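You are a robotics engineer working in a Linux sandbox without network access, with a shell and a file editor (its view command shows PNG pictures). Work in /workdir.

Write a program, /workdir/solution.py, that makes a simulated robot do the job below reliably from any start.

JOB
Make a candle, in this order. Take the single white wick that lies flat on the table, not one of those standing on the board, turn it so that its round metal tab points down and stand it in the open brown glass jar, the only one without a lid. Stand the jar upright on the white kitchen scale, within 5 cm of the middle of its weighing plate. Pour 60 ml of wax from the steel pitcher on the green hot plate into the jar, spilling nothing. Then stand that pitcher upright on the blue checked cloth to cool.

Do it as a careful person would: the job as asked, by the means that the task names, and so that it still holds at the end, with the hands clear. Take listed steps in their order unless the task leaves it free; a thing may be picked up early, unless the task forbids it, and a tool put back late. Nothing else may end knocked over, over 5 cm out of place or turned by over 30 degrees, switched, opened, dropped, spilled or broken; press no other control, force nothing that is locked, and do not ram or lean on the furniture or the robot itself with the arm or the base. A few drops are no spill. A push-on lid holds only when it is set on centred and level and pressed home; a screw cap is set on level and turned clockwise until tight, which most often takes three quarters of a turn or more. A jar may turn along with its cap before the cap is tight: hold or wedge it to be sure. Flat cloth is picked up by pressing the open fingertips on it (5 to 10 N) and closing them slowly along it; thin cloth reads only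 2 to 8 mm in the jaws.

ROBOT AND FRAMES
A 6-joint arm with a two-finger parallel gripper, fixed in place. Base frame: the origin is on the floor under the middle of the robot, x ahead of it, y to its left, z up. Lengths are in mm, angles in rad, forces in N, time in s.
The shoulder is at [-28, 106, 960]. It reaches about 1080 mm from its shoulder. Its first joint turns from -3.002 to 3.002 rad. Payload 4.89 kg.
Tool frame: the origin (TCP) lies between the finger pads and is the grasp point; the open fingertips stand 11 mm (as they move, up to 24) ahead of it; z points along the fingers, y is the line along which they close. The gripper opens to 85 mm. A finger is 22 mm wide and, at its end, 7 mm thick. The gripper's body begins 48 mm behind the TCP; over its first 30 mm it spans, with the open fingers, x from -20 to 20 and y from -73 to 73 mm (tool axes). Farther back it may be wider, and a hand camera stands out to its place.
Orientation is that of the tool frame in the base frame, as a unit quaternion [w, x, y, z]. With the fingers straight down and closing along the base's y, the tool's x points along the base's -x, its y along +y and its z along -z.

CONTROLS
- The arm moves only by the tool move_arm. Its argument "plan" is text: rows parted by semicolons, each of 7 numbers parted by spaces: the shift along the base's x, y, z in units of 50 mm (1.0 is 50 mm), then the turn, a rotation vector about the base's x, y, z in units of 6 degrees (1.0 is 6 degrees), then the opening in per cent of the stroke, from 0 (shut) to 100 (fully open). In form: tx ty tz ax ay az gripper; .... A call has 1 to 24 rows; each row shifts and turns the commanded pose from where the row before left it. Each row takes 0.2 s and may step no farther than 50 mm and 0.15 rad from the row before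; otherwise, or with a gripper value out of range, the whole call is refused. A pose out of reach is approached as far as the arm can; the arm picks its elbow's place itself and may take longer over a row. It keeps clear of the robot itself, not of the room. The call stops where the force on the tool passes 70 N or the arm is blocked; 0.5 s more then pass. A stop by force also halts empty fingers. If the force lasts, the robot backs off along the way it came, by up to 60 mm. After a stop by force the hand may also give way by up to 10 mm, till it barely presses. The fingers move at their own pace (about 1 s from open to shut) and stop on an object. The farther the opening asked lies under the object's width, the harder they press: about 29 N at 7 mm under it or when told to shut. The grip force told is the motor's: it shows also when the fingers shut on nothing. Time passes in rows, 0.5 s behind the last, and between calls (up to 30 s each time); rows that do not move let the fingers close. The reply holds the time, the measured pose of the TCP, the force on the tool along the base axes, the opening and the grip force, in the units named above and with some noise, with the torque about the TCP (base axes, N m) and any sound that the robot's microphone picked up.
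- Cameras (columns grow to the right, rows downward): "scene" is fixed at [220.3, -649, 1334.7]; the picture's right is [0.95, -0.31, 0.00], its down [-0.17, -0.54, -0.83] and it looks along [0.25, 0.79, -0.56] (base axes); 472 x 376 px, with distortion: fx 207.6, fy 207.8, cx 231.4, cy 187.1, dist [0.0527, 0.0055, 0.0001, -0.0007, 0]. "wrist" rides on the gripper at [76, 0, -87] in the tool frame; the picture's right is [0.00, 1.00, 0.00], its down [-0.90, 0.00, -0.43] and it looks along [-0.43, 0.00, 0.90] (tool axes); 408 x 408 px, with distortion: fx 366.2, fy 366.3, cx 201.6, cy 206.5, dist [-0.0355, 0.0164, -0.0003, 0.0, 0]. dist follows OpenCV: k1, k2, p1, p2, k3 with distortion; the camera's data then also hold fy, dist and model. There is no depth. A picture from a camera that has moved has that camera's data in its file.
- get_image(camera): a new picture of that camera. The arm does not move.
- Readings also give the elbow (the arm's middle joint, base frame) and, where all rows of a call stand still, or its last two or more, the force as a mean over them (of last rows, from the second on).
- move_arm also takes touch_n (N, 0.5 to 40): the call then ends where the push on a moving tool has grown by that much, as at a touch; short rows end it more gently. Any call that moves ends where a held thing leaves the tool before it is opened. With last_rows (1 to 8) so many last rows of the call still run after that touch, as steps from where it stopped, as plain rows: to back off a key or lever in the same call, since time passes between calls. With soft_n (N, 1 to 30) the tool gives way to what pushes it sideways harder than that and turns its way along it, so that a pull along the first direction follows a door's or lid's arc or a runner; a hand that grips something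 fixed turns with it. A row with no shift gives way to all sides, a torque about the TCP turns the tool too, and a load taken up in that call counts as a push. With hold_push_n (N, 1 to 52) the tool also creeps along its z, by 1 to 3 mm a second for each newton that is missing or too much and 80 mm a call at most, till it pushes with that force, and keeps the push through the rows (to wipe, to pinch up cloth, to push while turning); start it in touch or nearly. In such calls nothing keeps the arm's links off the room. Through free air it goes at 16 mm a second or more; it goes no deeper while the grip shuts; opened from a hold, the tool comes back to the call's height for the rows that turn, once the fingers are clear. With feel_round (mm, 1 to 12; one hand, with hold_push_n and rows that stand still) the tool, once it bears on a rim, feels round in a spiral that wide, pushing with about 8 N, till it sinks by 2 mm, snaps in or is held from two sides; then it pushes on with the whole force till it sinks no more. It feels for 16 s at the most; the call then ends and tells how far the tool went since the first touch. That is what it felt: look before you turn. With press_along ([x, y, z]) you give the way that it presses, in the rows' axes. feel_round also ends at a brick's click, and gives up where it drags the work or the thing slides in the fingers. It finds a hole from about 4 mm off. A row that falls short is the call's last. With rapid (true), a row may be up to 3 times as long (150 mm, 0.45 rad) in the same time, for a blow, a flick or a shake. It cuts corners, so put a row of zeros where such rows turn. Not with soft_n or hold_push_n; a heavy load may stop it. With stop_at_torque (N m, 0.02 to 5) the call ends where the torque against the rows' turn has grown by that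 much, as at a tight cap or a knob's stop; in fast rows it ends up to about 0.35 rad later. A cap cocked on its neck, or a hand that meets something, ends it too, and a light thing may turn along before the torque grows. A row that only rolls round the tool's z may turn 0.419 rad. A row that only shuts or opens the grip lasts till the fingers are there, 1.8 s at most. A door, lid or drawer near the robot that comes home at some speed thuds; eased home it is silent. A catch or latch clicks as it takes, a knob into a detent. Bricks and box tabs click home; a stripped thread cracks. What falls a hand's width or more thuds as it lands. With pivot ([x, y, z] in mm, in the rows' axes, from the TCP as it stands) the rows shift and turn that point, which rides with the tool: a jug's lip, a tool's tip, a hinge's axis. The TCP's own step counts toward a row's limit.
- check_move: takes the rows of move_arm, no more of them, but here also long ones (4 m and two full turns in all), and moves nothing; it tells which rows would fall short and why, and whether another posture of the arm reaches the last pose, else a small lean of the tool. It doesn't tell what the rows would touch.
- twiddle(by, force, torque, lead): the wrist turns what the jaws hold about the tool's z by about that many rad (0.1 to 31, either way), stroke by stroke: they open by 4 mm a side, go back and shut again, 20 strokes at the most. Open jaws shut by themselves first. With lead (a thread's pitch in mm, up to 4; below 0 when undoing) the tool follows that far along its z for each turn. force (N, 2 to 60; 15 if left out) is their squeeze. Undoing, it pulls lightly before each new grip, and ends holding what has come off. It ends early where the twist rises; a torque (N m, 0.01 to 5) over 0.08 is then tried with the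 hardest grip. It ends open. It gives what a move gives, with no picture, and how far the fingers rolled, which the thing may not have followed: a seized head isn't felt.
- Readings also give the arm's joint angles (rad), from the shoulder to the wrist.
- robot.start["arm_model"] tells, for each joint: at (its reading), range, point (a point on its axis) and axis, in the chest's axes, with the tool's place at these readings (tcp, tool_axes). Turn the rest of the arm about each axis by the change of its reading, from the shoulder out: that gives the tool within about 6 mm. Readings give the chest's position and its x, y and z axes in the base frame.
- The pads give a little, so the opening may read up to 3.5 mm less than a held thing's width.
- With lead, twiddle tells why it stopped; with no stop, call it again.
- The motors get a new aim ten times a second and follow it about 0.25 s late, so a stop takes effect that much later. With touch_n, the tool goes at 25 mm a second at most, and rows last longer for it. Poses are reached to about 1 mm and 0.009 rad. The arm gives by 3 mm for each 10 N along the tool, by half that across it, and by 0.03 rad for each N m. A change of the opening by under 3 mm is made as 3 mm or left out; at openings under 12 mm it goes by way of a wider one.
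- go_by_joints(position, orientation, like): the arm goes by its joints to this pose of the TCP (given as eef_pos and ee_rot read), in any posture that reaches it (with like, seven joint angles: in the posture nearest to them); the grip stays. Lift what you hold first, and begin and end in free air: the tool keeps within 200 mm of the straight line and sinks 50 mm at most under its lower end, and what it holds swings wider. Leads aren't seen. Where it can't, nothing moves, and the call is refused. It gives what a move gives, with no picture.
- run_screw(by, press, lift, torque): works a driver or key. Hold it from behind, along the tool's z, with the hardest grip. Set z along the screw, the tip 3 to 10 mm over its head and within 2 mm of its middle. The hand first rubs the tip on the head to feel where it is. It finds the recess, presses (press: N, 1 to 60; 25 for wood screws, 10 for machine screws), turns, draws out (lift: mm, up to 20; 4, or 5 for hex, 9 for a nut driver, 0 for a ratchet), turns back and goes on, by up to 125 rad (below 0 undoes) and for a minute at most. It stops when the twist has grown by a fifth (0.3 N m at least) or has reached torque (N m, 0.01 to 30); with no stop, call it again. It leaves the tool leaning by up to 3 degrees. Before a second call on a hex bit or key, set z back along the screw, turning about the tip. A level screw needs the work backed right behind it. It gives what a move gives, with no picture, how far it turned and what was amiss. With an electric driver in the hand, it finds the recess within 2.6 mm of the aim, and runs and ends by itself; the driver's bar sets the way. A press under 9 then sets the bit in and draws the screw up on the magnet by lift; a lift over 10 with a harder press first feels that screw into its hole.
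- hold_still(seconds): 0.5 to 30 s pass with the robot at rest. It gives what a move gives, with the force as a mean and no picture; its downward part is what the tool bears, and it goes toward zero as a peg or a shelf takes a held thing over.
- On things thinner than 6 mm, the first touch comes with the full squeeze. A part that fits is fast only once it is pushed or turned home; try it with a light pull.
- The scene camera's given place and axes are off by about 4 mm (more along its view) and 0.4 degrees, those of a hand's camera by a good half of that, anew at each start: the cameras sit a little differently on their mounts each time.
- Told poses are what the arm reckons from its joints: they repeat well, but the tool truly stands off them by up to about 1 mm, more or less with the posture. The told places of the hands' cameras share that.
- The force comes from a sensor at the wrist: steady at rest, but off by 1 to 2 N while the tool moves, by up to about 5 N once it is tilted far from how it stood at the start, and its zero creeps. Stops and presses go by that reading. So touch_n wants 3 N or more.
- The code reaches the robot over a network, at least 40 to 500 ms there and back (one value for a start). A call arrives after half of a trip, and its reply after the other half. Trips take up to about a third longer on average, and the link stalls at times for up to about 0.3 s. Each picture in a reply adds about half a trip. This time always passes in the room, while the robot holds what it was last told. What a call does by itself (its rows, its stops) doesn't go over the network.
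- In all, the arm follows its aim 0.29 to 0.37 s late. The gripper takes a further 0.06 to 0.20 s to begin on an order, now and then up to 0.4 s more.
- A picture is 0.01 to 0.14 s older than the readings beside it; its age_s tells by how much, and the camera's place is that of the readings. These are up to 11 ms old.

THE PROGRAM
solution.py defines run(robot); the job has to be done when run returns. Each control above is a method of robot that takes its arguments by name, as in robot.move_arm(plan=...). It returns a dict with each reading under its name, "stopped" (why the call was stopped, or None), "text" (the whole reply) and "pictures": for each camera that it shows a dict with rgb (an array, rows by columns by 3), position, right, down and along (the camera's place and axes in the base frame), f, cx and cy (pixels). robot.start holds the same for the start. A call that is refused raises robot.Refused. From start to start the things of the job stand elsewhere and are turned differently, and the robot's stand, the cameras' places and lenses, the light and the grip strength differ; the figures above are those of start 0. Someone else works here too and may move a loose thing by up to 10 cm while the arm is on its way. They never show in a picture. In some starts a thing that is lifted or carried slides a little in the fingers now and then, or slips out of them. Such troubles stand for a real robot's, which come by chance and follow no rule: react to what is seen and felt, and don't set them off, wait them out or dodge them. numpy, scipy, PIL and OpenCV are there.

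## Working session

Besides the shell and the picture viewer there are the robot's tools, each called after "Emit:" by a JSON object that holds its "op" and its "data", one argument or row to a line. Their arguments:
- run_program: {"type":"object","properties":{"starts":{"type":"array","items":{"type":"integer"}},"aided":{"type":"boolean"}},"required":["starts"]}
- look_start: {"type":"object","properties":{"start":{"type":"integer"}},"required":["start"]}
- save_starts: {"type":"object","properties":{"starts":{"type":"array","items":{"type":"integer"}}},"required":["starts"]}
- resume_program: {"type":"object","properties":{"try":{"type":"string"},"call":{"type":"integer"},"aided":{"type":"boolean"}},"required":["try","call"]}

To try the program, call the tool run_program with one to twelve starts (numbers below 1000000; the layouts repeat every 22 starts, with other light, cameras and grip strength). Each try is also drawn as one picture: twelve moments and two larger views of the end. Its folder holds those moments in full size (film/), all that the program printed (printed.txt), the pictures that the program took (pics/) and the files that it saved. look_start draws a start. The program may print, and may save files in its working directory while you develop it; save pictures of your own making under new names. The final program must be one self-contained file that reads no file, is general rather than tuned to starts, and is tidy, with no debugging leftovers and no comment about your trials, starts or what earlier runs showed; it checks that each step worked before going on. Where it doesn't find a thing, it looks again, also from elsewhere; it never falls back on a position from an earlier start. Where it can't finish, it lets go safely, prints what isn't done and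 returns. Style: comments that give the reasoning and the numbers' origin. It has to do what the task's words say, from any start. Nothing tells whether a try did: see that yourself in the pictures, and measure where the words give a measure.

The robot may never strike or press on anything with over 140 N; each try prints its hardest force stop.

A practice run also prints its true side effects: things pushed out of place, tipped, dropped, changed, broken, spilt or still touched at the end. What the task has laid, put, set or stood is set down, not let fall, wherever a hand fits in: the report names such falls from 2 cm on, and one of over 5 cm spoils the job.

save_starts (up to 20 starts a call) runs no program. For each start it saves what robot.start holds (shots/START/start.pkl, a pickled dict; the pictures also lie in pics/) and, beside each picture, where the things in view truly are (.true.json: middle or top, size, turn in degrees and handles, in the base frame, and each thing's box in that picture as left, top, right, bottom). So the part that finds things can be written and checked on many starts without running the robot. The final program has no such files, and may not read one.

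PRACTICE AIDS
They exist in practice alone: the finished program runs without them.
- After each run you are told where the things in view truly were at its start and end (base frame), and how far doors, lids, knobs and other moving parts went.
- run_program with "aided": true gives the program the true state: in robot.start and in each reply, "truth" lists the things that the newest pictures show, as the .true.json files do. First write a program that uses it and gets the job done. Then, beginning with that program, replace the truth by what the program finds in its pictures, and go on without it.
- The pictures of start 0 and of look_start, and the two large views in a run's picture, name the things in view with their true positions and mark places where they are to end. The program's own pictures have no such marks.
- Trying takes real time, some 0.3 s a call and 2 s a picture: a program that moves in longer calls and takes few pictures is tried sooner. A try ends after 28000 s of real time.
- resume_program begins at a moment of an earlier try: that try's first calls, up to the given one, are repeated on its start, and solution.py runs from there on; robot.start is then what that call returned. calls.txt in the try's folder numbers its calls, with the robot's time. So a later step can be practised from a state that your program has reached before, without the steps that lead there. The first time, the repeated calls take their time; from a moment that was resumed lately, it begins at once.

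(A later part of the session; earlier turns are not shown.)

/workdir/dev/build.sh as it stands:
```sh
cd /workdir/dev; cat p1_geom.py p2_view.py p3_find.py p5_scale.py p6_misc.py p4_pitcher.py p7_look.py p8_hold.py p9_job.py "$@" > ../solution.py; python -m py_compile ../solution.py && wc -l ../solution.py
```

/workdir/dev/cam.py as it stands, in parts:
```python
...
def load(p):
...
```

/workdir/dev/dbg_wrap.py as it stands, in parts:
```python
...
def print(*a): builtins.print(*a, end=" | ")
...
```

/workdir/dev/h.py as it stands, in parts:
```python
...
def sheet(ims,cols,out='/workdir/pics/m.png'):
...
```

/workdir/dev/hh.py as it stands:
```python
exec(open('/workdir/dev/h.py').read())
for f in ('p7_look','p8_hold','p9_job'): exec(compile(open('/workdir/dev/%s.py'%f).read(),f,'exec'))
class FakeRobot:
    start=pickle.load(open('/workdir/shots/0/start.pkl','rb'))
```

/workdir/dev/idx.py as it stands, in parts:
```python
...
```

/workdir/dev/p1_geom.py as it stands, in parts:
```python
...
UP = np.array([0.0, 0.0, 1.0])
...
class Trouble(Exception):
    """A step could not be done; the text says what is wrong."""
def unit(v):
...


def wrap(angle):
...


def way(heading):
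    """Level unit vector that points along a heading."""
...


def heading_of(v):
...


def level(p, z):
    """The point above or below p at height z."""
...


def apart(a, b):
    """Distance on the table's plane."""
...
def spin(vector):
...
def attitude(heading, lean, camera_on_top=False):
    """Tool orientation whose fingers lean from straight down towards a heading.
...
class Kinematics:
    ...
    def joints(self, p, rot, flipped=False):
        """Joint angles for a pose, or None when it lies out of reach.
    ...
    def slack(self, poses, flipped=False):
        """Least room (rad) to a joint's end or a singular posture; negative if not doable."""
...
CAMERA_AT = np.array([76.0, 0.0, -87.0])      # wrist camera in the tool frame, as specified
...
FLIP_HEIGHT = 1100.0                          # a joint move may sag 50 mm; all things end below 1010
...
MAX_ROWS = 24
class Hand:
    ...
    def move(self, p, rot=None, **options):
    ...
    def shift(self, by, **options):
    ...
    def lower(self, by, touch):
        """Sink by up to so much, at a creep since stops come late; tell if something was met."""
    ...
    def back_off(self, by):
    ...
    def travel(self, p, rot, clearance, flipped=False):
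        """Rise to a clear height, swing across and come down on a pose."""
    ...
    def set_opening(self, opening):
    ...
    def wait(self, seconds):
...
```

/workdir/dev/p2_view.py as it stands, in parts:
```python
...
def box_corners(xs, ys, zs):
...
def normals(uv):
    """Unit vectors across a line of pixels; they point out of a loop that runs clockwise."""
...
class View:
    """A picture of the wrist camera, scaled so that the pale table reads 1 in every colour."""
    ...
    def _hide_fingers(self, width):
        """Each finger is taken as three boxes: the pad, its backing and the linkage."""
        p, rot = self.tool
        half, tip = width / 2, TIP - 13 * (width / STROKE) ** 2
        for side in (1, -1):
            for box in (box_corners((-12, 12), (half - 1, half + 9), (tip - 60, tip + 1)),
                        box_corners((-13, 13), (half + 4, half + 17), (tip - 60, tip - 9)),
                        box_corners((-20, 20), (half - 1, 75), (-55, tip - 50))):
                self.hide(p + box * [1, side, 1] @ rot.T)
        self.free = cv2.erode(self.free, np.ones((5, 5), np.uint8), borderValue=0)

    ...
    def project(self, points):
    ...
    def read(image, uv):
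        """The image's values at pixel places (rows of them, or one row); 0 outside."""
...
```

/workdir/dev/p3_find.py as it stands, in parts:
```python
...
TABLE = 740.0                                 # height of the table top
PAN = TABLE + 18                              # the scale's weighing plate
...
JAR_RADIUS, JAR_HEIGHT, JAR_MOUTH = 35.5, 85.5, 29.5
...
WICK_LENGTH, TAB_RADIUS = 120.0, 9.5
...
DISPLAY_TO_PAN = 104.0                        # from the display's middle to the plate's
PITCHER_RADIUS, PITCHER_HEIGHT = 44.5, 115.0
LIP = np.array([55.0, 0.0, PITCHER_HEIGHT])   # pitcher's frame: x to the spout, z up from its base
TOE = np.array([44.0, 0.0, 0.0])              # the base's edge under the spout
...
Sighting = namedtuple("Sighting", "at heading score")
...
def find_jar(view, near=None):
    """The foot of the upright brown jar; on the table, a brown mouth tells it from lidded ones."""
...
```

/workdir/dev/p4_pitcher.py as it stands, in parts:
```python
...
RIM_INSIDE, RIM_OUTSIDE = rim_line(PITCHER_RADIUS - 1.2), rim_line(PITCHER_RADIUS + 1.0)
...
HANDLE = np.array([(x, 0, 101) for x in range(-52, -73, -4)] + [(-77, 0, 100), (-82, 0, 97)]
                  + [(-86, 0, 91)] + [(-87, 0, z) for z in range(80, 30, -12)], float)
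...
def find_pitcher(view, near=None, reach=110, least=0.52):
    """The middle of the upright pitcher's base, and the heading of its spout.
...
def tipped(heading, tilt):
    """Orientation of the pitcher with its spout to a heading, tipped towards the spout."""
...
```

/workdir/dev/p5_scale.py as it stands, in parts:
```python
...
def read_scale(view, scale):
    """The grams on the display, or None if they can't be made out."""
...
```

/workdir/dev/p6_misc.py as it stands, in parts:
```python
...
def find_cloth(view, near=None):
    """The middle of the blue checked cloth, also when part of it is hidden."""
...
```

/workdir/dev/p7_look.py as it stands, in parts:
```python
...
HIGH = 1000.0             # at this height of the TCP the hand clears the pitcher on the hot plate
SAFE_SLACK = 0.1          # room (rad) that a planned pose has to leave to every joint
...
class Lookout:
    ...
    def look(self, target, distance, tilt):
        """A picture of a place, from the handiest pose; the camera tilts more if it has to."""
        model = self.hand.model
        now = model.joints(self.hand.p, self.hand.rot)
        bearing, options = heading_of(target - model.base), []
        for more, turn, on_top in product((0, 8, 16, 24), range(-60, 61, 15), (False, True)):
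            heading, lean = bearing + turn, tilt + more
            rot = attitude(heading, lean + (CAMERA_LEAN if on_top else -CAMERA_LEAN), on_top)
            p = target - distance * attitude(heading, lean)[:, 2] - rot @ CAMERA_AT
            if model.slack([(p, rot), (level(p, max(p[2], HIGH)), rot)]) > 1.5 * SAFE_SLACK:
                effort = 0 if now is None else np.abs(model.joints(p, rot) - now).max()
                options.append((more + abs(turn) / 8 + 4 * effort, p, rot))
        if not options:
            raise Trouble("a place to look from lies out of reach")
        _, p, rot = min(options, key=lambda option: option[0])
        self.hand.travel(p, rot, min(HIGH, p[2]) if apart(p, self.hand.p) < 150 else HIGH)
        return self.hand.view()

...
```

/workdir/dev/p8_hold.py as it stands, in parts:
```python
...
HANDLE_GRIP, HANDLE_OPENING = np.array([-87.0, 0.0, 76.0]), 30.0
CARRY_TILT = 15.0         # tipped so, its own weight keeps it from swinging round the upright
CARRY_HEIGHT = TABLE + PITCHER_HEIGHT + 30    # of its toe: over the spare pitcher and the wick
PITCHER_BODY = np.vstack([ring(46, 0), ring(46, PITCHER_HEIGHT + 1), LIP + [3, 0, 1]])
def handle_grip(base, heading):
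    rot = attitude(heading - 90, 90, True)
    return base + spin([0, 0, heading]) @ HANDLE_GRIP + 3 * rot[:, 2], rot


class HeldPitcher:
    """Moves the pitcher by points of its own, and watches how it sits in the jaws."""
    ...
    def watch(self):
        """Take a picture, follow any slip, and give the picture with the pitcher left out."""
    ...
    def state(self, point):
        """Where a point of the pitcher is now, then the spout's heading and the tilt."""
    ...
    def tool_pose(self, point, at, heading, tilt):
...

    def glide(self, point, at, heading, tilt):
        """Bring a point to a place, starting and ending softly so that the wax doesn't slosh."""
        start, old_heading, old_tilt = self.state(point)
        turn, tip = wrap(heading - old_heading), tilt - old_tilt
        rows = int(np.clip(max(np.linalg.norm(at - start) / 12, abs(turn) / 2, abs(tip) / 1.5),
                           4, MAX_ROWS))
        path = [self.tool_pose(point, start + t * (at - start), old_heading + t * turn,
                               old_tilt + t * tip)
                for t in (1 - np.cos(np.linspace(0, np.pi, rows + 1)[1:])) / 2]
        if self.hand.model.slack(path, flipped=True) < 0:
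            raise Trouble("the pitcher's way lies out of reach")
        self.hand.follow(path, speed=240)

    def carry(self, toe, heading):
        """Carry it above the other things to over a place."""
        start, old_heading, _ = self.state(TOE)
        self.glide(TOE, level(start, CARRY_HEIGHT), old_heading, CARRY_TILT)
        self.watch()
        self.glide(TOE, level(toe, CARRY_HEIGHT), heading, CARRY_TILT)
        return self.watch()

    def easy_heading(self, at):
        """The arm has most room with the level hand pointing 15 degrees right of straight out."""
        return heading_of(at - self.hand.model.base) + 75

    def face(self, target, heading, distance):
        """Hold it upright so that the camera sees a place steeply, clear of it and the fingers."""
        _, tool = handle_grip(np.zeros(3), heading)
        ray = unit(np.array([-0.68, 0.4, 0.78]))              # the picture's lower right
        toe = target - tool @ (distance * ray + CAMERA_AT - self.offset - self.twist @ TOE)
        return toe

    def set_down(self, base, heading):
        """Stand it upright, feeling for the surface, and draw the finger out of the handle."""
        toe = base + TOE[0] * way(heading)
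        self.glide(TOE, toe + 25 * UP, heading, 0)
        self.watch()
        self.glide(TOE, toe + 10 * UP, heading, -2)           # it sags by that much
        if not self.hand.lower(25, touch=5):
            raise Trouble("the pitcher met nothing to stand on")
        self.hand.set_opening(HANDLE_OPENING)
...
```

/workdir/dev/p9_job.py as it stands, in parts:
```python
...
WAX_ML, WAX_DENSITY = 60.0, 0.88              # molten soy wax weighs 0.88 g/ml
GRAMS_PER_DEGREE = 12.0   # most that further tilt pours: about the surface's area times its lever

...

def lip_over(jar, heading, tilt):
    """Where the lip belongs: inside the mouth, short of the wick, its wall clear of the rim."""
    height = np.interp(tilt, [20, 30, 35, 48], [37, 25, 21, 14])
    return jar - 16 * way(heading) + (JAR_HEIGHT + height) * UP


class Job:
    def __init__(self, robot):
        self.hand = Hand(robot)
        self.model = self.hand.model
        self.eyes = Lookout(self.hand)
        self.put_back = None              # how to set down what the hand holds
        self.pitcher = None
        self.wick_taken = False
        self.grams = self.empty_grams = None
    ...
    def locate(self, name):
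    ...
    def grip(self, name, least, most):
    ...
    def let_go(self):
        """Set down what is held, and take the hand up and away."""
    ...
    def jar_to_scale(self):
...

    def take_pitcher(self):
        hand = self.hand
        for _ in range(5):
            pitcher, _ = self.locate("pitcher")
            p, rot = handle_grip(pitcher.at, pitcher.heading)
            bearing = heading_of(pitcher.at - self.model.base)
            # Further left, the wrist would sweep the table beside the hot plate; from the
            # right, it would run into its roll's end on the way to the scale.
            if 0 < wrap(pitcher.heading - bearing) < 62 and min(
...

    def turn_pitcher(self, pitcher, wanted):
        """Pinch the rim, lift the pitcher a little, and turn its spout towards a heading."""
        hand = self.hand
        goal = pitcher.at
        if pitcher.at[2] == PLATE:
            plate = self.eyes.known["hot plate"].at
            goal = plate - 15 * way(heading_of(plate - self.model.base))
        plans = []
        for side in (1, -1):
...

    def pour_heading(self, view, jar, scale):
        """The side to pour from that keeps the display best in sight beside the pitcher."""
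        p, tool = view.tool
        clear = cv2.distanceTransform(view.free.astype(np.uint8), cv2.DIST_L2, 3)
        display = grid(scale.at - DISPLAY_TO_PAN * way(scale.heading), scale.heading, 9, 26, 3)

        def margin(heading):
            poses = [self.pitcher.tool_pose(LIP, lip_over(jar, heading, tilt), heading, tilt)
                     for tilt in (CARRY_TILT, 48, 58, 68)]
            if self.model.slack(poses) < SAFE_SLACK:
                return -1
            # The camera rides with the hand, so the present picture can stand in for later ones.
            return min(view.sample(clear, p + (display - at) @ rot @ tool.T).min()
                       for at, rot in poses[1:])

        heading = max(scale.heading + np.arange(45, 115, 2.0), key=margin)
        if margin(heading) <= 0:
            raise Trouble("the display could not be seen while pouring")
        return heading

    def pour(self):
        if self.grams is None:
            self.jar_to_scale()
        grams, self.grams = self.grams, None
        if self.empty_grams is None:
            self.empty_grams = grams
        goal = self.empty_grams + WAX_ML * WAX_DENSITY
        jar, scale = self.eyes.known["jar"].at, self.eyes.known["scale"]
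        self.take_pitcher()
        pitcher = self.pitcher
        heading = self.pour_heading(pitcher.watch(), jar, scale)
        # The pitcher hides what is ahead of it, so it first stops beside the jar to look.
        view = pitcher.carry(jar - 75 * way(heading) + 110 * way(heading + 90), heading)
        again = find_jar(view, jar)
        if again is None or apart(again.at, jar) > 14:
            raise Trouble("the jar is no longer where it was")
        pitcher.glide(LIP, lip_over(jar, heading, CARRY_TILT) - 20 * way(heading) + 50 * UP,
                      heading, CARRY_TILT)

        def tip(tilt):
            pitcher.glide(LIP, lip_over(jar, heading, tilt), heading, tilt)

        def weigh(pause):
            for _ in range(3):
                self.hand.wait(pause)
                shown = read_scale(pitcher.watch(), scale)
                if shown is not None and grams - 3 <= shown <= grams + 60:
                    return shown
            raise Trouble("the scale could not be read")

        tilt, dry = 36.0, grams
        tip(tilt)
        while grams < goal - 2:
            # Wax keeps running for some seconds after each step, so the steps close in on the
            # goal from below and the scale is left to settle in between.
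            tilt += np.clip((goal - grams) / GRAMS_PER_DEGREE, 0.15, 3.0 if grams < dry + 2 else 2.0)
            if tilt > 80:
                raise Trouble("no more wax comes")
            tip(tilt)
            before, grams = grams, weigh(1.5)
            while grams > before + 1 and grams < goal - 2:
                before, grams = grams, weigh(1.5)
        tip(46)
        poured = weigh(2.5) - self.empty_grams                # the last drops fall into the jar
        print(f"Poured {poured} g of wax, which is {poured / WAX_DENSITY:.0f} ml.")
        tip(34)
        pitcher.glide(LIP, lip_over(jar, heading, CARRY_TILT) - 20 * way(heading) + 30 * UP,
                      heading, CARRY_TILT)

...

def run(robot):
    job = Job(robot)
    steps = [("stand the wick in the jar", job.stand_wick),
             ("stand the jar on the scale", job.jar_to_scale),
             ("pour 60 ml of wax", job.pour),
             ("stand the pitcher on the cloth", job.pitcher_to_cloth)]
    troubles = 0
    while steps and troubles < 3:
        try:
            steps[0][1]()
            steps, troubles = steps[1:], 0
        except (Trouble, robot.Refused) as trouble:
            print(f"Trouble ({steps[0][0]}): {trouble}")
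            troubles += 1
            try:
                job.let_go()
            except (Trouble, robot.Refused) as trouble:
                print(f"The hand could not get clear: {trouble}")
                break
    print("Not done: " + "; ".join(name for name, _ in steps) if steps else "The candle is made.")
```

View /workdir/pics/m.png

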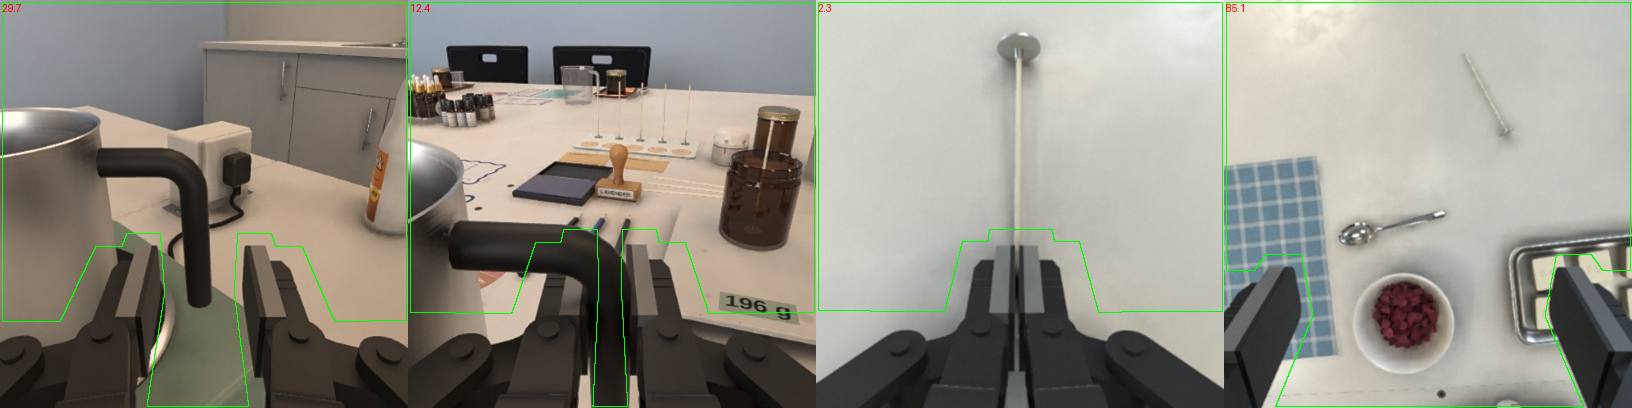

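```bash
cd /workdir; python - <<'E'
s=open('dev/p2_view.py').read()
s=s.replace("box_corners((-20, 20), (half - 1, 75), (-55, tip - 50))","box_corners((-17, 17), (half - 1, 75), (-55, tip - 51))")
open('dev/p2_view.py','w').write(s)

s=open('dev/p8_hold.py').read()
s=s.replace('''    rot = attitude(heading - 90, 90, True)
''','''    rot = tipped(heading, 2) @ attitude(-90, 90, True)        # the upright slants by 2 degrees
''')
s=s.replace("CARRY_HEIGHT = TABLE + PITCHER_HEIGHT + 30    # of its toe: over the spare pitcher and the wick","CARRY_HEIGHT = PAN + WICK_LENGTH + 25         # of its toe: over the wick and the spare pitcher")
a=s.index("    def carry(self"); 
s=s[:a]+'''    def carry(self, toe, heading):
        """Carry it above the other things, till its toe is over a place."""
        start, old_heading, _ = self.state(TOE)
        if start[2] < CARRY_HEIGHT - 5:
            self.glide(TOE, level(start, CARRY_HEIGHT), old_heading, CARRY_TILT)
        self.glide(TOE, level(toe, CARRY_HEIGHT), heading, CARRY_TILT)

    def look_past(self, target, heading, distance):
        """A picture with a place at its lower right, where pitcher and fingers don't hide it."""
        p, tool = self.tool_pose(TOE, np.zeros(3), heading, 0)
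        toe = target - p - tool @ (CAMERA_AT + distance * unit(np.array([-0.63, 0.4, 0.8])))
        self.carry(toe, heading)
        self.glide(TOE, toe, heading, 0)
        return self.watch()

    def set_down(self, base, heading):
        """Stand it on a place, feeling for the surface, and draw the finger out of the handle."""
        toe = base + TOE[0] * way(heading)
        self.carry(toe, heading)
        self.glide(TOE, toe + 30 * UP, heading, 0)
        self.watch()
        self.glide(TOE, toe + 10 * UP, heading, 0)
        if not self.hand.lower(25, touch=5):
            raise Trouble("the pitcher met nothing to stand on")
        self.hand.set_opening(HANDLE_OPENING)
        self.hand.back_off(50)
'''
open('dev/p8_hold.py','w').write(s)

s=open('dev/p9_job.py').read()
a=s.index("    def take_pitcher(self):"); b=s.index("    def turn_pitcher")
s=s[:a]+'''    def spout_heading(self, at):
        """The arm has most room when the level hand points 15 degrees right of straight out."""
        return heading_of(at - self.model.base) + 75

    def take_pitcher(self):
        hand = self.hand
        for _ in range(5):
            pitcher, _ = self.locate("pitcher")
            p, rot = handle_grip(pitcher.at, pitcher.heading)
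            before = p - 65 * rot[:, 2]
            wanted = self.spout_heading(pitcher.at)
            if abs(wrap(pitcher.heading - wanted)) < 35 and self.model.slack(
                    [(at, rot) for at in (p, level(p, HIGH), level(before, FLIP_HEIGHT))],
                    flipped=True) > 2 * SAFE_SLACK:
                break
            self.turn_pitcher(pitcher, wanted)
        else:
            raise Trouble("the pitcher's handle could not be turned to the hand")
        hand.opening = HANDLE_OPENING
        hand.travel(before, rot, HIGH, flipped=True)
        hand.view()
        base, heading = pitcher.at, pitcher.heading
        if hand.move(*handle_grip(base, heading), speed=25, touch=5):
            raise Trouble("the fingers met the pitcher")
        self.grip("pitcher's handle", 10, 16)
        self.pitcher = held = HeldPitcher(hand)
        self.put_back = lambda: held.set_down(base, heading)
        hand.shift(15 * UP, speed=15)
        held.watch()

'''+s[b:]
a=s.index("    def pour_heading(self"); b=s.index("def run(robot)")
s=s[:a]+'''    def pour(self):
        """Pour in portions, and read the scale in between: the tipped hand can't see it."""
        if self.grams is None:
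            self.jar_to_scale()
        grams, self.grams = self.grams, None
        if self.empty_grams is None:
            self.empty_grams = grams
        goal = self.empty_grams + WAX_ML * WAX_DENSITY
        jar = self.eyes.known["jar"].at
        heading, tilt = self.spout_heading(jar), DRY_TILT
        self.take_pitcher()
        while (grams := self.weigh(jar, heading, grams)) < goal - 2:
            # What stays in the pitcher depends on the tilt alone, so each step adds at most
            # so many grams, and the steps close in on the goal from below.
            tilt += np.clip((goal - grams) / GRAMS_PER_DEGREE, 0.2, 3.5)
            if tilt > 85:
                raise Trouble("no more wax comes")
            self.pour_portion(jar, heading, tilt)
            print(f"{grams}>{tilt:.1f}")
        poured = grams - self.empty_grams
        print(f"Poured {poured} g of wax, which is {poured / WAX_DENSITY:.0f} ml.")

    def weigh(self, jar, heading, before):
        """Read the scale past the held pitcher, and see that the jar still stands in its place."""
        scale = self.eyes.known["scale"]
        for distance in (340, 315, 380):
            view = self.pitcher.look_past(scale.at - DISPLAY_TO_PAN * way(scale.heading),
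                                          heading, distance)
            grams, again = read_scale(view, scale), find_jar(view, jar)
            if again and apart(again.at, jar) < 14 and grams and -3 <= grams - before <= 90:
                return grams
        raise Trouble("the jar and its weight are not as they were")

    def pour_portion(self, jar, heading, tilt):
        pitcher = self.pitcher
        beside = jar - 80 * way(heading)
        pitcher.carry(beside, heading)
        pitcher.watch()
        lip = jar + (JAR_HEIGHT + 14) * UP - 16 * way(heading)    # in the mouth, short of the wick
        pitcher.glide(LIP, lip, heading, DRY_TILT - 2)
        pitcher.glide(LIP, lip, heading, tilt, slowly=3)
        self.hand.wait(6)                                     # the wax runs on for some seconds
        pitcher.glide(LIP, lip, heading, DRY_TILT - 2)
        self.hand.wait(2)                                     # the last drops fall into the jar
        pitcher.glide(TOE, level(beside, CARRY_HEIGHT), heading, CARRY_TILT)

    def pitcher_to_cloth(self):
        if self.pitcher is None:
            cloth, _ = self.locate("cloth")
            if apart(self.locate("pitcher")[0].at, cloth.at) < 80:
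                return
            self.take_pitcher()
        cloth = self.eyes.known["cloth"].at
        heading = self.spout_heading(cloth)
        again = find_cloth(self.pitcher.look_past(cloth, heading, 480), cloth)
        if again is None:
            raise Trouble("the cloth is no longer where it was")
        if apart(again.at, cloth) > 25:
            cloth = again.at
        self.pitcher.set_down(cloth + UP, heading)
        self.put_back = None
        self.eyes.known["pitcher"] = Sighting(cloth + UP, heading, 1.0)
        self.let_go()
        cloth, view = self.locate("cloth")
        standing = find_pitcher(view, cloth.at + UP)
        if standing is None or apart(standing.at, cloth.at) > 80:
            raise Trouble("the pitcher does not stand on the cloth")


'''+s[b:]
a=s.index("def lip_over"); b=s.index("class Job")
s=s[:a]+s[b:]
s=s.replace("GRAMS_PER_DEGREE = 12.0 ","DRY_TILT = 49.0           # nothing runs out below this tilt, even with the pitcher half full\nGRAMS_PER_DEGREE = 12.0 ")
open('dev/p9_job.py','w').write(s)
s=open('dev/p8_hold.py').read()
s=s.replace("def glide(self, point, at, heading, tilt):","def glide(self, point, at, heading, tilt, slowly=1):").replace('''abs(tip) / 1.5),
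                           4, MAX_ROWS))''','''abs(tip) / 1.5)
                           * slowly, 4, MAX_ROWS))''')
open('dev/p8_hold.py','w').write(s)
s=open('dev/p7_look.py').read()
s=s.replace("now = model.joints(self.hand.p, self.hand.rot)","now = model.joints(self.hand.p, self.hand.rot)")
open('dev/p7_look.py','w').write(s)
E
sh dev/build.sh dbg_wrap.py
```

```text
1433 ../solution.py
```

Emit:
{"op": "run_program", "data": {
  "starts": [21,4],
  "aided": true
}}

```text
start 21: the program ran to its end; ended at 950 s after 348 calls; force stops 0; side effects: pitcher tipped; spilled 138 ml or g; pitcher was dropped, not set down; the machine was left at fault (fault pitcher); something was spilt; picture: runs/042_start21/film.png
truly, at the start (base frame, mm): waxed wick middle [445.0, 56.0, 745.0], turned -90.0 degrees; candle jar middle [407.0, 275.0, 783.0], turned -56.0 degrees; kitchen scale pan top [728.0, 440.0, 758.0], turned -90.0 degrees; pouring pitcher middle [988.0, 27.0, 871.0], turned 175.0 degrees; cleaning cloth middle [650.0, -287.0, 741.0], its own corners [[515.0, -165.0, 741.0], [529.0, -421.0, 741.0], [784.0, -410.0, 741.0], [773.0, -151.0, 742.0]], 100% lying open; teaspoon middle [610.0, -70.0, 747.0], turned -80.0 degrees; petal bowl middle [720.0, -60.0, 768.0], turned -90.0 degrees; spray bottle middle [930.0, -370.0, 875.0], turned 110.0 degrees
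truly, at the end (base frame, mm): waxed wick middle [746.0, 441.0, 823.0], turned -135.0 degrees; candle jar middle [747.0, 440.0, 801.0], turned -135.0 degrees; kitchen scale pan top [728.0, 440.0, 758.0], turned -90.0 degrees; pouring pitcher middle [533.0, 558.0, 775.0], turned -98.0 degrees; cleaning cloth middle [650.0, -287.0, 741.0], its own corners [[515.0, -165.0, 741.0], [529.0, -421.0, 741.0], [784.0, -410.0, 741.0], [773.0, -151.0, 742.0]], 100% lying open; kitchen scale tare button middle [624.0, 385.0, 759.0], slid to -0.0 (shut 0.0, open 2.0); kitchen scale middle [710.0, 440.0, 749.0], turned -90.0 degrees; soy wax block middle [672.0, 238.0, 751.0], turned -93.0 degrees; soy wax block middle [722.0, 238.0, 751.0], turned -86.0 degrees; soy wax block middle [675.0, 180.0, 751.0], turned -82.0 degrees; soy wax block middle [725.0, 180.0, 751.0], turned -88.0 degrees; wax tray middle [700.0, 180.0, 749.0], turned -87.0 degrees; pen middle [711.0, 580.0, 744.0], turned 6.0 degrees; pen middle [703.0, 616.0, 744.0], turned 1.0 degrees; soy wax block middle [678.0, 122.0, 751.0], turned -84.0 degrees; soy wax block middle [728.0, 122.0, 751.0], turned -90.0 degrees
truly, parts that move: heat dial turns from 0 (shut) to 150 (open) degrees: 0 at the start, 0 to 0 on the way, 0 at the end; kitchen scale tare button slides from 0 (shut) to 2 (open) mm: -0 at the start, -0 to -0 on the way, -0 at the end; spray bottle trigger turns from 0 (shut) to 20 (open) degrees: -0 at the start, -0 to -0 on the way, -0 at the end
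196>52.5 | 196>56.0 | 196>59.5 | 198>63.0 | 210>66.2 | 230>67.8 | 234>69.0 | 238>69.9 | 239>70.8 | 244>71.2 | 244>71.6 | 246>71.8 | 246>72.0 | 246>72.3 | Trouble (pour 60 ml of wax): the arm stopped short: out of reach | Trouble (pour 60 ml of wax): the jar could not be made out | Trouble (pour 60 ml of wax): the jar could not be made out | Not done: pour 60 ml of wax; stand the pitcher on the cloth | pics 73 zoom 1.025 lean [3, 0] |

start 4: the program ran to its end; ended at 253 s after 149 calls; force stops 0; side effects: jar tipped; picture: runs/042_start4/film.png
truly, at the start (base frame, mm): waxed wick middle [545.0, 106.0, 745.0], turned -90.0 degrees; candle jar middle [583.0, 405.0, 783.0], turned 79.0 degrees; kitchen scale pan top [828.0, 490.0, 758.0], turned -90.0 degrees; pouring pitcher middle [1059.0, 86.0, 871.0], turned 82.0 degrees; cleaning cloth middle [750.0, -237.0, 741.0], its own corners [[615.0, -115.0, 741.0], [629.0, -371.0, 741.0], [884.0, -360.0, 741.0], [873.0, -101.0, 742.0]], 100% lying open; teaspoon middle [710.0, -20.0, 747.0], turned -80.0 degrees; petal bowl middle [820.0, -10.0, 768.0], turned -90.0 degrees; soy wax block middle [778.0, 172.0, 751.0], turned -84.0 degrees
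truly, at the end (base frame, mm): candle jar middle [849.0, 499.0, 792.0], turned 123.0 degrees; kitchen scale pan top [839.0, 494.0, 758.0], turned -86.0 degrees; pouring pitcher middle [1049.0, 91.0, 871.0], turned 73.0 degrees; cleaning cloth middle [750.0, -237.0, 741.0], its own corners [[615.0, -115.0, 741.0], [629.0, -371.0, 741.0], [884.0, -360.0, 741.0], [873.0, -101.0, 742.0]], 100% lying open; kitchen scale tare button middle [739.0, 432.0, 759.0], slid to -0.0 (shut 0.0, open 2.0); kitchen scale middle [821.0, 493.0, 749.0], turned -86.0 degrees; soy wax block middle [772.0, 288.0, 751.0], turned -93.0 degrees; soy wax block middle [822.0, 288.0, 751.0], turned -86.0 degrees; pen middle [811.0, 630.0, 744.0], turned 6.0 degrees; soy wax block middle [775.0, 230.0, 751.0], turned -82.0 degrees; soy wax block middle [825.0, 230.0, 751.0], turned -88.0 degrees; wax tray middle [800.0, 230.0, 749.0], turned -87.0 degrees; pen middle [803.0, 666.0, 744.0], turned 1.0 degrees; blotter strip middle [980.0, 580.0, 740.0], turned -86.0 degrees; blotter strip middle [1004.0, 576.0, 740.0], turned -91.0 degrees; rubber stamp middle [940.0, 670.0, 779.0], turned -90.0 degrees
truly, parts that move: kitchen scale tare button slides from 0 (shut) to 2 (open) mm: -0 at the start, -0 to -0 on the way, -0 at the end; heat dial turns from 0 (shut) to 150 (open) degrees: 0 at the start, 0 to 0 on the way, 0 at the end
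Trouble (pour 60 ml of wax): the jar and its weight are not as they were | Trouble (pour 60 ml of wax): the jar could not be made out | Trouble (pour 60 ml of wax): the jar could not be made out | Not done: pour 60 ml of wax; stand the pitcher on the cloth | pics 41 zoom 1.008 lean [0, 7] |
```

```bash
cd /workdir; python dev/res.py 042_start21 21-66 pouring | cut -c1-200; python dev/res.py 042_start4 18-32 pouring candle | cut -c1-260; tail -5 runs/042_start4/calls.txt
```

```text
21 c86 locate.locate.look t167 w84.9 [ 896.    8. 1061.] pitcher [963.  28. 814.] h175 s0.75 ([988.0, 27.0, 871.0], 175.0, 0)
22 c100 locate.locate.look t198 w85.1 [ 882.   51. 1060.] pitcher [942.  73. 814.] h82 s0.75 ([942.0, 49.0, 871.0], 82.0, 0)
23 c104 _as_main.pour.take_pitcher t206 w29.9 [869.  -5. 890.]  ([942.0, 49.0, 871.0], 82.0, 0)
24 c107 ake_pitcher.__init__.watch t211 w12.4 [934. -15. 890.]  ([941.0, 46.0, 872.0], 82.0, 0)
25 c109 pour.take_pitcher.watch t213 w12.4 [934. -15. 905.]  ([942.0, 47.0, 887.0], 82.0, 1)
26 c114 weigh.look_past.watch t224 w12.4 [433. 514. 874.] scale 196; jar [743. 441. 758.] h0 s0.81 ([412.0, 571.0, 855.0], 104.0, 1)
27 c117 pour.pour_portion.watch t233 w12.9 [ 807.  261. 1010.]  ([789.0, 312.0, 976.0], 99.0, 15)
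28 c126 weigh.look_past.watch t265 w13.1 [433. 514. 873.] scale 196; jar [745. 441. 758.] h0 s0.81 ([413.0, 571.0, 854.0], 99.0, 4)
29 c129 pour.pour_portion.watch t274 w16.1 [ 808.  261. 1010.]  ([789.0, 310.0, 975.0], 95.0, 17)
30 c138 weigh.look_past.watch t307 w10.3 [434. 514. 873.] scale 196; jar [744. 441. 758.] h0 s0.82 ([412.0, 567.0, 850.0], 91.0, 7)
31 c141 pour.pour_portion.watch t316 w10.3 [ 808.  262. 1010.]  ([788.0, 307.0, 973.0], 90.0, 18)
32 c150 weigh.look_past.watch t351 w9.9 [434. 514. 873.] scale 198; jar [743. 441. 758.] h0 s0.79 ([409.0, 567.0, 851.0], 93.0, 8)
33 c153 pour.pour_portion.watch t360 w9.9 [ 809.  261. 1010.]  ([786.0, 307.0, 973.0], 92.0, 18)
34 c162 weigh.look_past.watch t395 w9.9 [435. 514. 872.] scale 210; jar [751. 440. 758.] h0 s0.78 ([410.0, 568.0, 850.0], 93.0, 8)
35 c165 pour.pour_portion.watch t404 w9.9 [ 808.  262. 1009.]  ([786.0, 307.0, 973.0], 92.0, 18)
36 c174 weigh.look_past.watch t440 w9.9 [436. 514. 872.] scale 230; jar [749. 440. 758.] h0 s0.82 ([409.0, 567.0, 850.0], 94.0, 8)
37 c177 pour.pour_portion.watch t448 w9.9 [ 810.  261. 1009.]  ([787.0, 307.0, 973.0], 93.0, 18)
38 c186 weigh.look_past.watch t484 w9.9 [436. 514. 872.] scale 234; jar [749. 441. 758.] h0 s0.79 ([409.0, 567.0, 850.0], 94.0, 8)
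39 c189 pour.pour_portion.watch t493 w9.9 [ 810.  261. 1009.]  ([786.0, 307.0, 972.0], 93.0, 18)
40 c198 weigh.look_past.watch t529 w9.9 [437. 513. 871.] scale 238; jar [749. 440. 758.] h0 s0.79 ([410.0, 567.0, 849.0], 94.0, 9)
41 c201 pour.pour_portion.watch t538 w9.9 [ 810.  261. 1008.]  ([786.0, 307.0, 972.0], 93.0, 18)
42 c210 weigh.look_past.watch t575 w9.9 [437. 513. 870.] scale 239; jar [749. 440. 758.] h0 s0.77 ([410.0, 566.0, 849.0], 94.0, 9)
43 c213 pour.pour_portion.watch t583 w9.9 [ 811.  261. 1008.]  ([786.0, 308.0, 972.0], 93.0, 18)
44 c222 weigh.look_past.watch t620 w9.9 [437. 514. 871.] scale 244; jar [749. 440. 758.] h0 s0.79 ([410.0, 567.0, 849.0], 94.0, 9)
45 c225 pour.pour_portion.watch t628 w9.9 [ 811.  262. 1007.]  ([786.0, 308.0, 971.0], 94.0, 18)
46 c234 weigh.look_past.watch t665 w9.9 [438. 513. 870.] scale 244; jar [750. 440. 758.] h0 s0.78 ([411.0, 566.0, 848.0], 94.0, 9)
47 c237 pour.pour_portion.watch t674 w9.9 [ 812.  261. 1007.]  ([787.0, 307.0, 971.0], 94.0, 18)
48 c246 weigh.look_past.watch t711 w9.9 [438. 513. 870.] scale 246; jar [749. 440. 758.] h0 s0.78 ([411.0, 566.0, 848.0], 94.0, 9)
49 c249 pour.pour_portion.watch t719 w9.9 [ 812.  260. 1007.]  ([787.0, 307.0, 971.0], 94.0, 18)
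50 c258 weigh.look_past.watch t756 w9.9 [438. 514. 870.] scale 246; jar [747. 440. 758.] h0 s0.79 ([411.0, 567.0, 848.0], 94.0, 9)
51 c261 pour.pour_portion.watch t765 w9.9 [ 813.  261. 1007.]  ([789.0, 307.0, 971.0], 93.0, 18)
52 c270 weigh.look_past.watch t802 w9.9 [439. 513. 870.] scale 246; jar [749. 440. 758.] h0 s0.80 ([412.0, 566.0, 848.0], 94.0, 9)
53 c273 pour.pour_portion.watch t810 w9.9 [ 814.  261. 1007.]  ([789.0, 307.0, 971.0], 94.0, 18)
54 c282 weigh.look_past.watch t847 w9.9 [440. 513. 870.] scale 246; jar [750. 440. 758.] h0 s0.80 ([413.0, 567.0, 848.0], 94.0, 9)
55 c285 pour.pour_portion.watch t856 w9.9 [ 814.  261. 1007.]  ([789.0, 307.0, 971.0], 94.0, 18)
56 c295 <lambda>.set_down.watch t894 w9.9 [934. -14. 920.]  ([931.0, 46.0, 899.0], 70.0, 9)
57 c306 locate.locate.look t911 w84.9 [681. 387. 988.] scale 246; scale None; scale None; scale None; scale [729. 440. 758.] h-0 s0.72 ([533.0, 558.0, 775.0], -98.0, 90)
58 c308 locate.locate.look t913 w84.9 [696. 383. 976.] jar None ([533.0, 558.0, 775.0], -98.0, 90)
59 c311 locate.locate.look t916 w84.9 [ 665.  350. 1119.] jar [745. 439. 758.] h0 s0.70 ([533.0, 558.0, 775.0], -98.0, 90)
60 c313 locate.locate.look t918 w84.9 [694. 383. 976.] jar None ([533.0, 558.0, 775.0], -98.0, 90)
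61 c316 locate.locate.look t920 w84.9 [ 663.  349. 1118.] jar [745. 439. 758.] h0 s0.70 ([533.0, 558.0, 775.0], -98.0, 90)
62 c318 locate.locate.look t922 w84.9 [694. 384. 975.] jar None ([533.0, 558.0, 775.0], -98.0, 90)
63 c321 locate.locate.look t925 w84.9 [ 663.  348. 1118.] jar [745. 439. 758.] h0 s0.68 ([533.0, 558.0, 775.0], -98.0, 90)
64 c323 locate.locate.look t926 w84.9 [694. 384. 975.] jar None ([533.0, 558.0, 775.0], -98.0, 90)
65 c328 locate.locate.look t931 w84.9 [681. 387. 988.] scale 246; scale None; scale None; scale None; scale [729. 439. 758.] h-1 s0.72 ([533.0, 558.0, 775.0], -98.0, 90)
66 c330 locate.locate.look t933 w84.9 [694. 383. 975.] jar None ([533.0, 558.0, 775.0], -98.0, 90)
18 c73 _as_main.pour.take_pitcher t142 w30.3 [991.  32. 890.]  ([849.0, 499.0, 792.0], 123.0, 92) ([1059.0, 86.0, 871.0], 82.0, 0)
19 c76 ake_pitcher.__init__.watch t148 w12.3 [1056.   23.  890.]  ([849.0, 499.0, 792.0], 123.0, 92) ([1060.0, 85.0, 872.0], 83.0, 0)
20 c78 pour.take_pitcher.watch t150 w12.3 [1056.   22.  905.]  ([849.0, 499.0, 792.0], 123.0, 92) ([1060.0, 84.0, 887.0], 83.0, 0)
21 c83 weigh.look_past.watch t162 w12.3 [548. 563. 874.] scale 193; jar None ([849.0, 499.0, 792.0], 123.0, 92) ([526.0, 620.0, 856.0], 108.0, 0)
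22 c87 weigh.look_past.watch t169 w12.3 [568. 559. 859.] scale 193; jar None ([849.0, 499.0, 792.0], 123.0, 92) ([546.0, 617.0, 841.0], 108.0, 0)
23 c91 weigh.look_past.watch t177 w12.3 [515. 569. 896.] scale 193; jar None ([849.0, 499.0, 792.0], 123.0, 92) ([493.0, 627.0, 878.0], 108.0, 0)
24 c96 <lambda>.set_down.watch t192 w10.5 [1056.   22.  920.]  ([849.0, 499.0, 792.0], 123.0, 92) ([1049.0, 86.0, 902.0], 77.0, 2)
25 c107 locate.locate.look t211 w85.2 [793. 442. 988.] scale 193; scale None; scale None; scale None; scale [842. 495. 758.] h4 s0.82 ([849.0, 499.0, 792.0], 123.0, 92) ([1049.0, 91.0, 871.0], 73.0, 0)
26 c109 locate.locate.look t213 w85.2 [802. 445. 975.] jar None ([849.0, 499.0, 792.0], 123.0, 92) ([1049.0, 91.0, 871.0], 73.0, 0)
27 c112 locate.locate.look t216 w85.2 [ 770.  410. 1117.] jar [857. 500. 758.] h0 s0.65 ([849.0, 499.0, 792.0], 123.0, 92) ([1049.0, 91.0, 871.0], 73.0, 0)
28 c114 locate.locate.look t218 w85.2 [805. 445. 975.] jar None ([849.0, 499.0, 792.0], 123.0, 92) ([1049.0, 91.0, 871.0], 73.0, 0)
29 c117 locate.locate.look t221 w85.2 [ 774.  411. 1117.] jar [858. 500. 758.] h0 s0.62 ([849.0, 499.0, 792.0], 123.0, 92) ([1049.0, 91.0, 871.0], 73.0, 0)
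30 c119 locate.locate.look t223 w85.2 [805. 445. 975.] jar None ([849.0, 499.0, 792.0], 123.0, 92) ([1049.0, 91.0, 871.0], 73.0, 0)
31 c122 locate.locate.look t226 w85.2 [ 774.  411. 1117.] jar [857. 500. 758.] h0 s0.63 ([849.0, 499.0, 792.0], 123.0, 92) ([1049.0, 91.0, 871.0], 73.0, 0)
32 c124 locate.locate.look t228 w85.2 [805. 445. 975.] jar None ([849.0, 499.0, 792.0], 123.0, 92) ([1049.0, 91.0, 871.0], 73.0, 0)
145 249.7 s move_arm
146 249.8 s get_image
147 251.2 s move_arm
148 252.4 s move_arm
149 253.3 s move_arm
```

View /workdir/runs/042_start4/film.png

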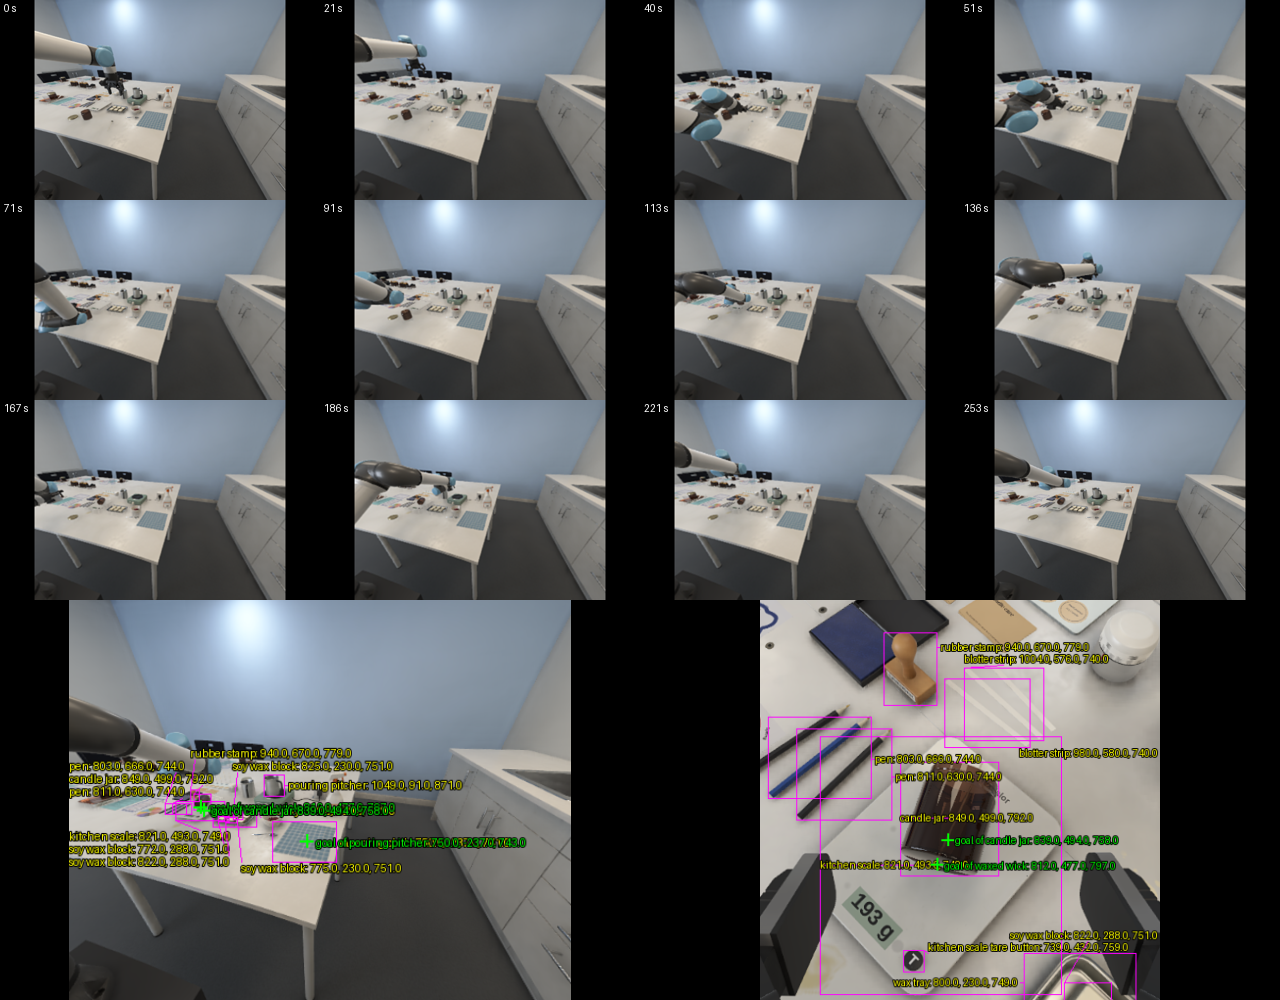

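```bash
cd /workdir; python dev/idx.py 4 0.9 042_start21:26,27,28,29,30,32,56,57; sed -n 290,306p runs/042_start21/calls.txt
```

```text
290 879.5 s hold_still
291 884.4 s move_arm
292 885.8 s hold_still
293 891.4 s move_arm
294 893.9 s move_arm
295 894.0 s get_image
296 895.5 s move_arm
297 897.0 s move_arm
298 898.5 s move_arm
299 899.9 s move_arm
300 901.6 s move_arm
301 902.7 s move_arm
302 904.4 s move_arm
303 905.8 s move_arm
304 909.7 s go_by_joints
305 911.0 s move_arm
306 911.1 s get_image
```

View /workdir/pics/m.png

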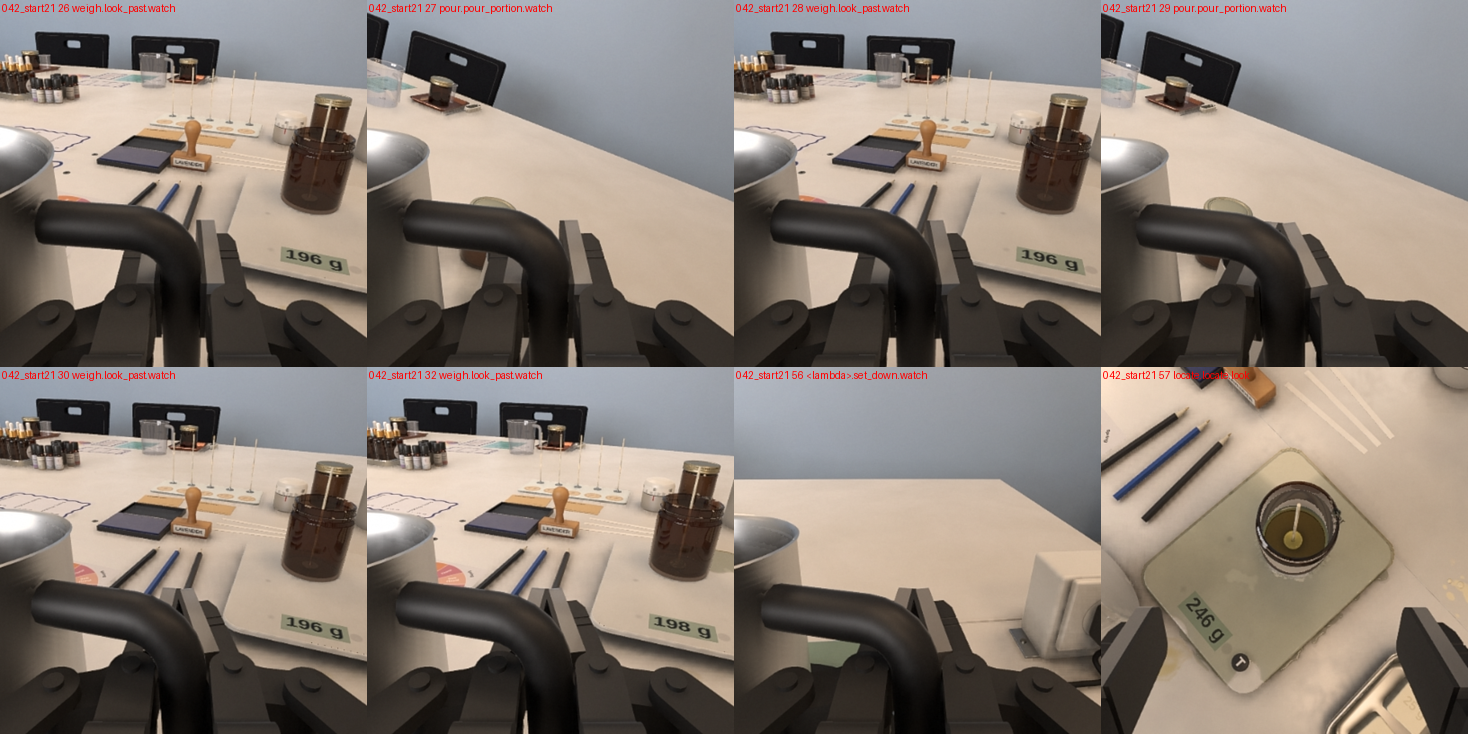

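```bash
cd /workdir; cat > /tmp/t.py <<'E'
exec(open('/workdir/dev/hh.py').read())
ims=[]
def tube(v,line,r):
    uv=v.project(line); return np.vstack([uv+s*r*v.scale(line)*normals(uv) for s in (1,-1)])
for d,ks in (('042_start21',(23,25)),('042_start4',(18,20))):
    L=pickle.load(open('/workdir/runs/%s/data.pkl'%d,'rb'))
    for k in ks:
        e=L[k]; v=View(e['pic'],e['pose'],e['width'],e['zoom']); t=e['truth']['pouring pitcher']; R=spin([0,0,t['yaw']]); b=np.array(t['centre'])-R@[-23.5,0,57.5]
        im=cv2.resize((255*(e['pic']['rgb']/255.)**0.6).astype(np.uint8),None,fx=2,fy=2,interpolation=cv2.INTER_CUBIC)
        for u in np.vstack([tube(v,b+HANDLE@R.T,5.7),v.project(b+RIM_OUTSIDE@R.T)]): cv2.circle(im,tuple(np.round(u*2+.5).astype(int)),1,(0,255,0),-1)
        ims.append((im[180:,:600],d))
sheet(ims,2)
E
python /tmp/t.py
```

```text
(no output)
```

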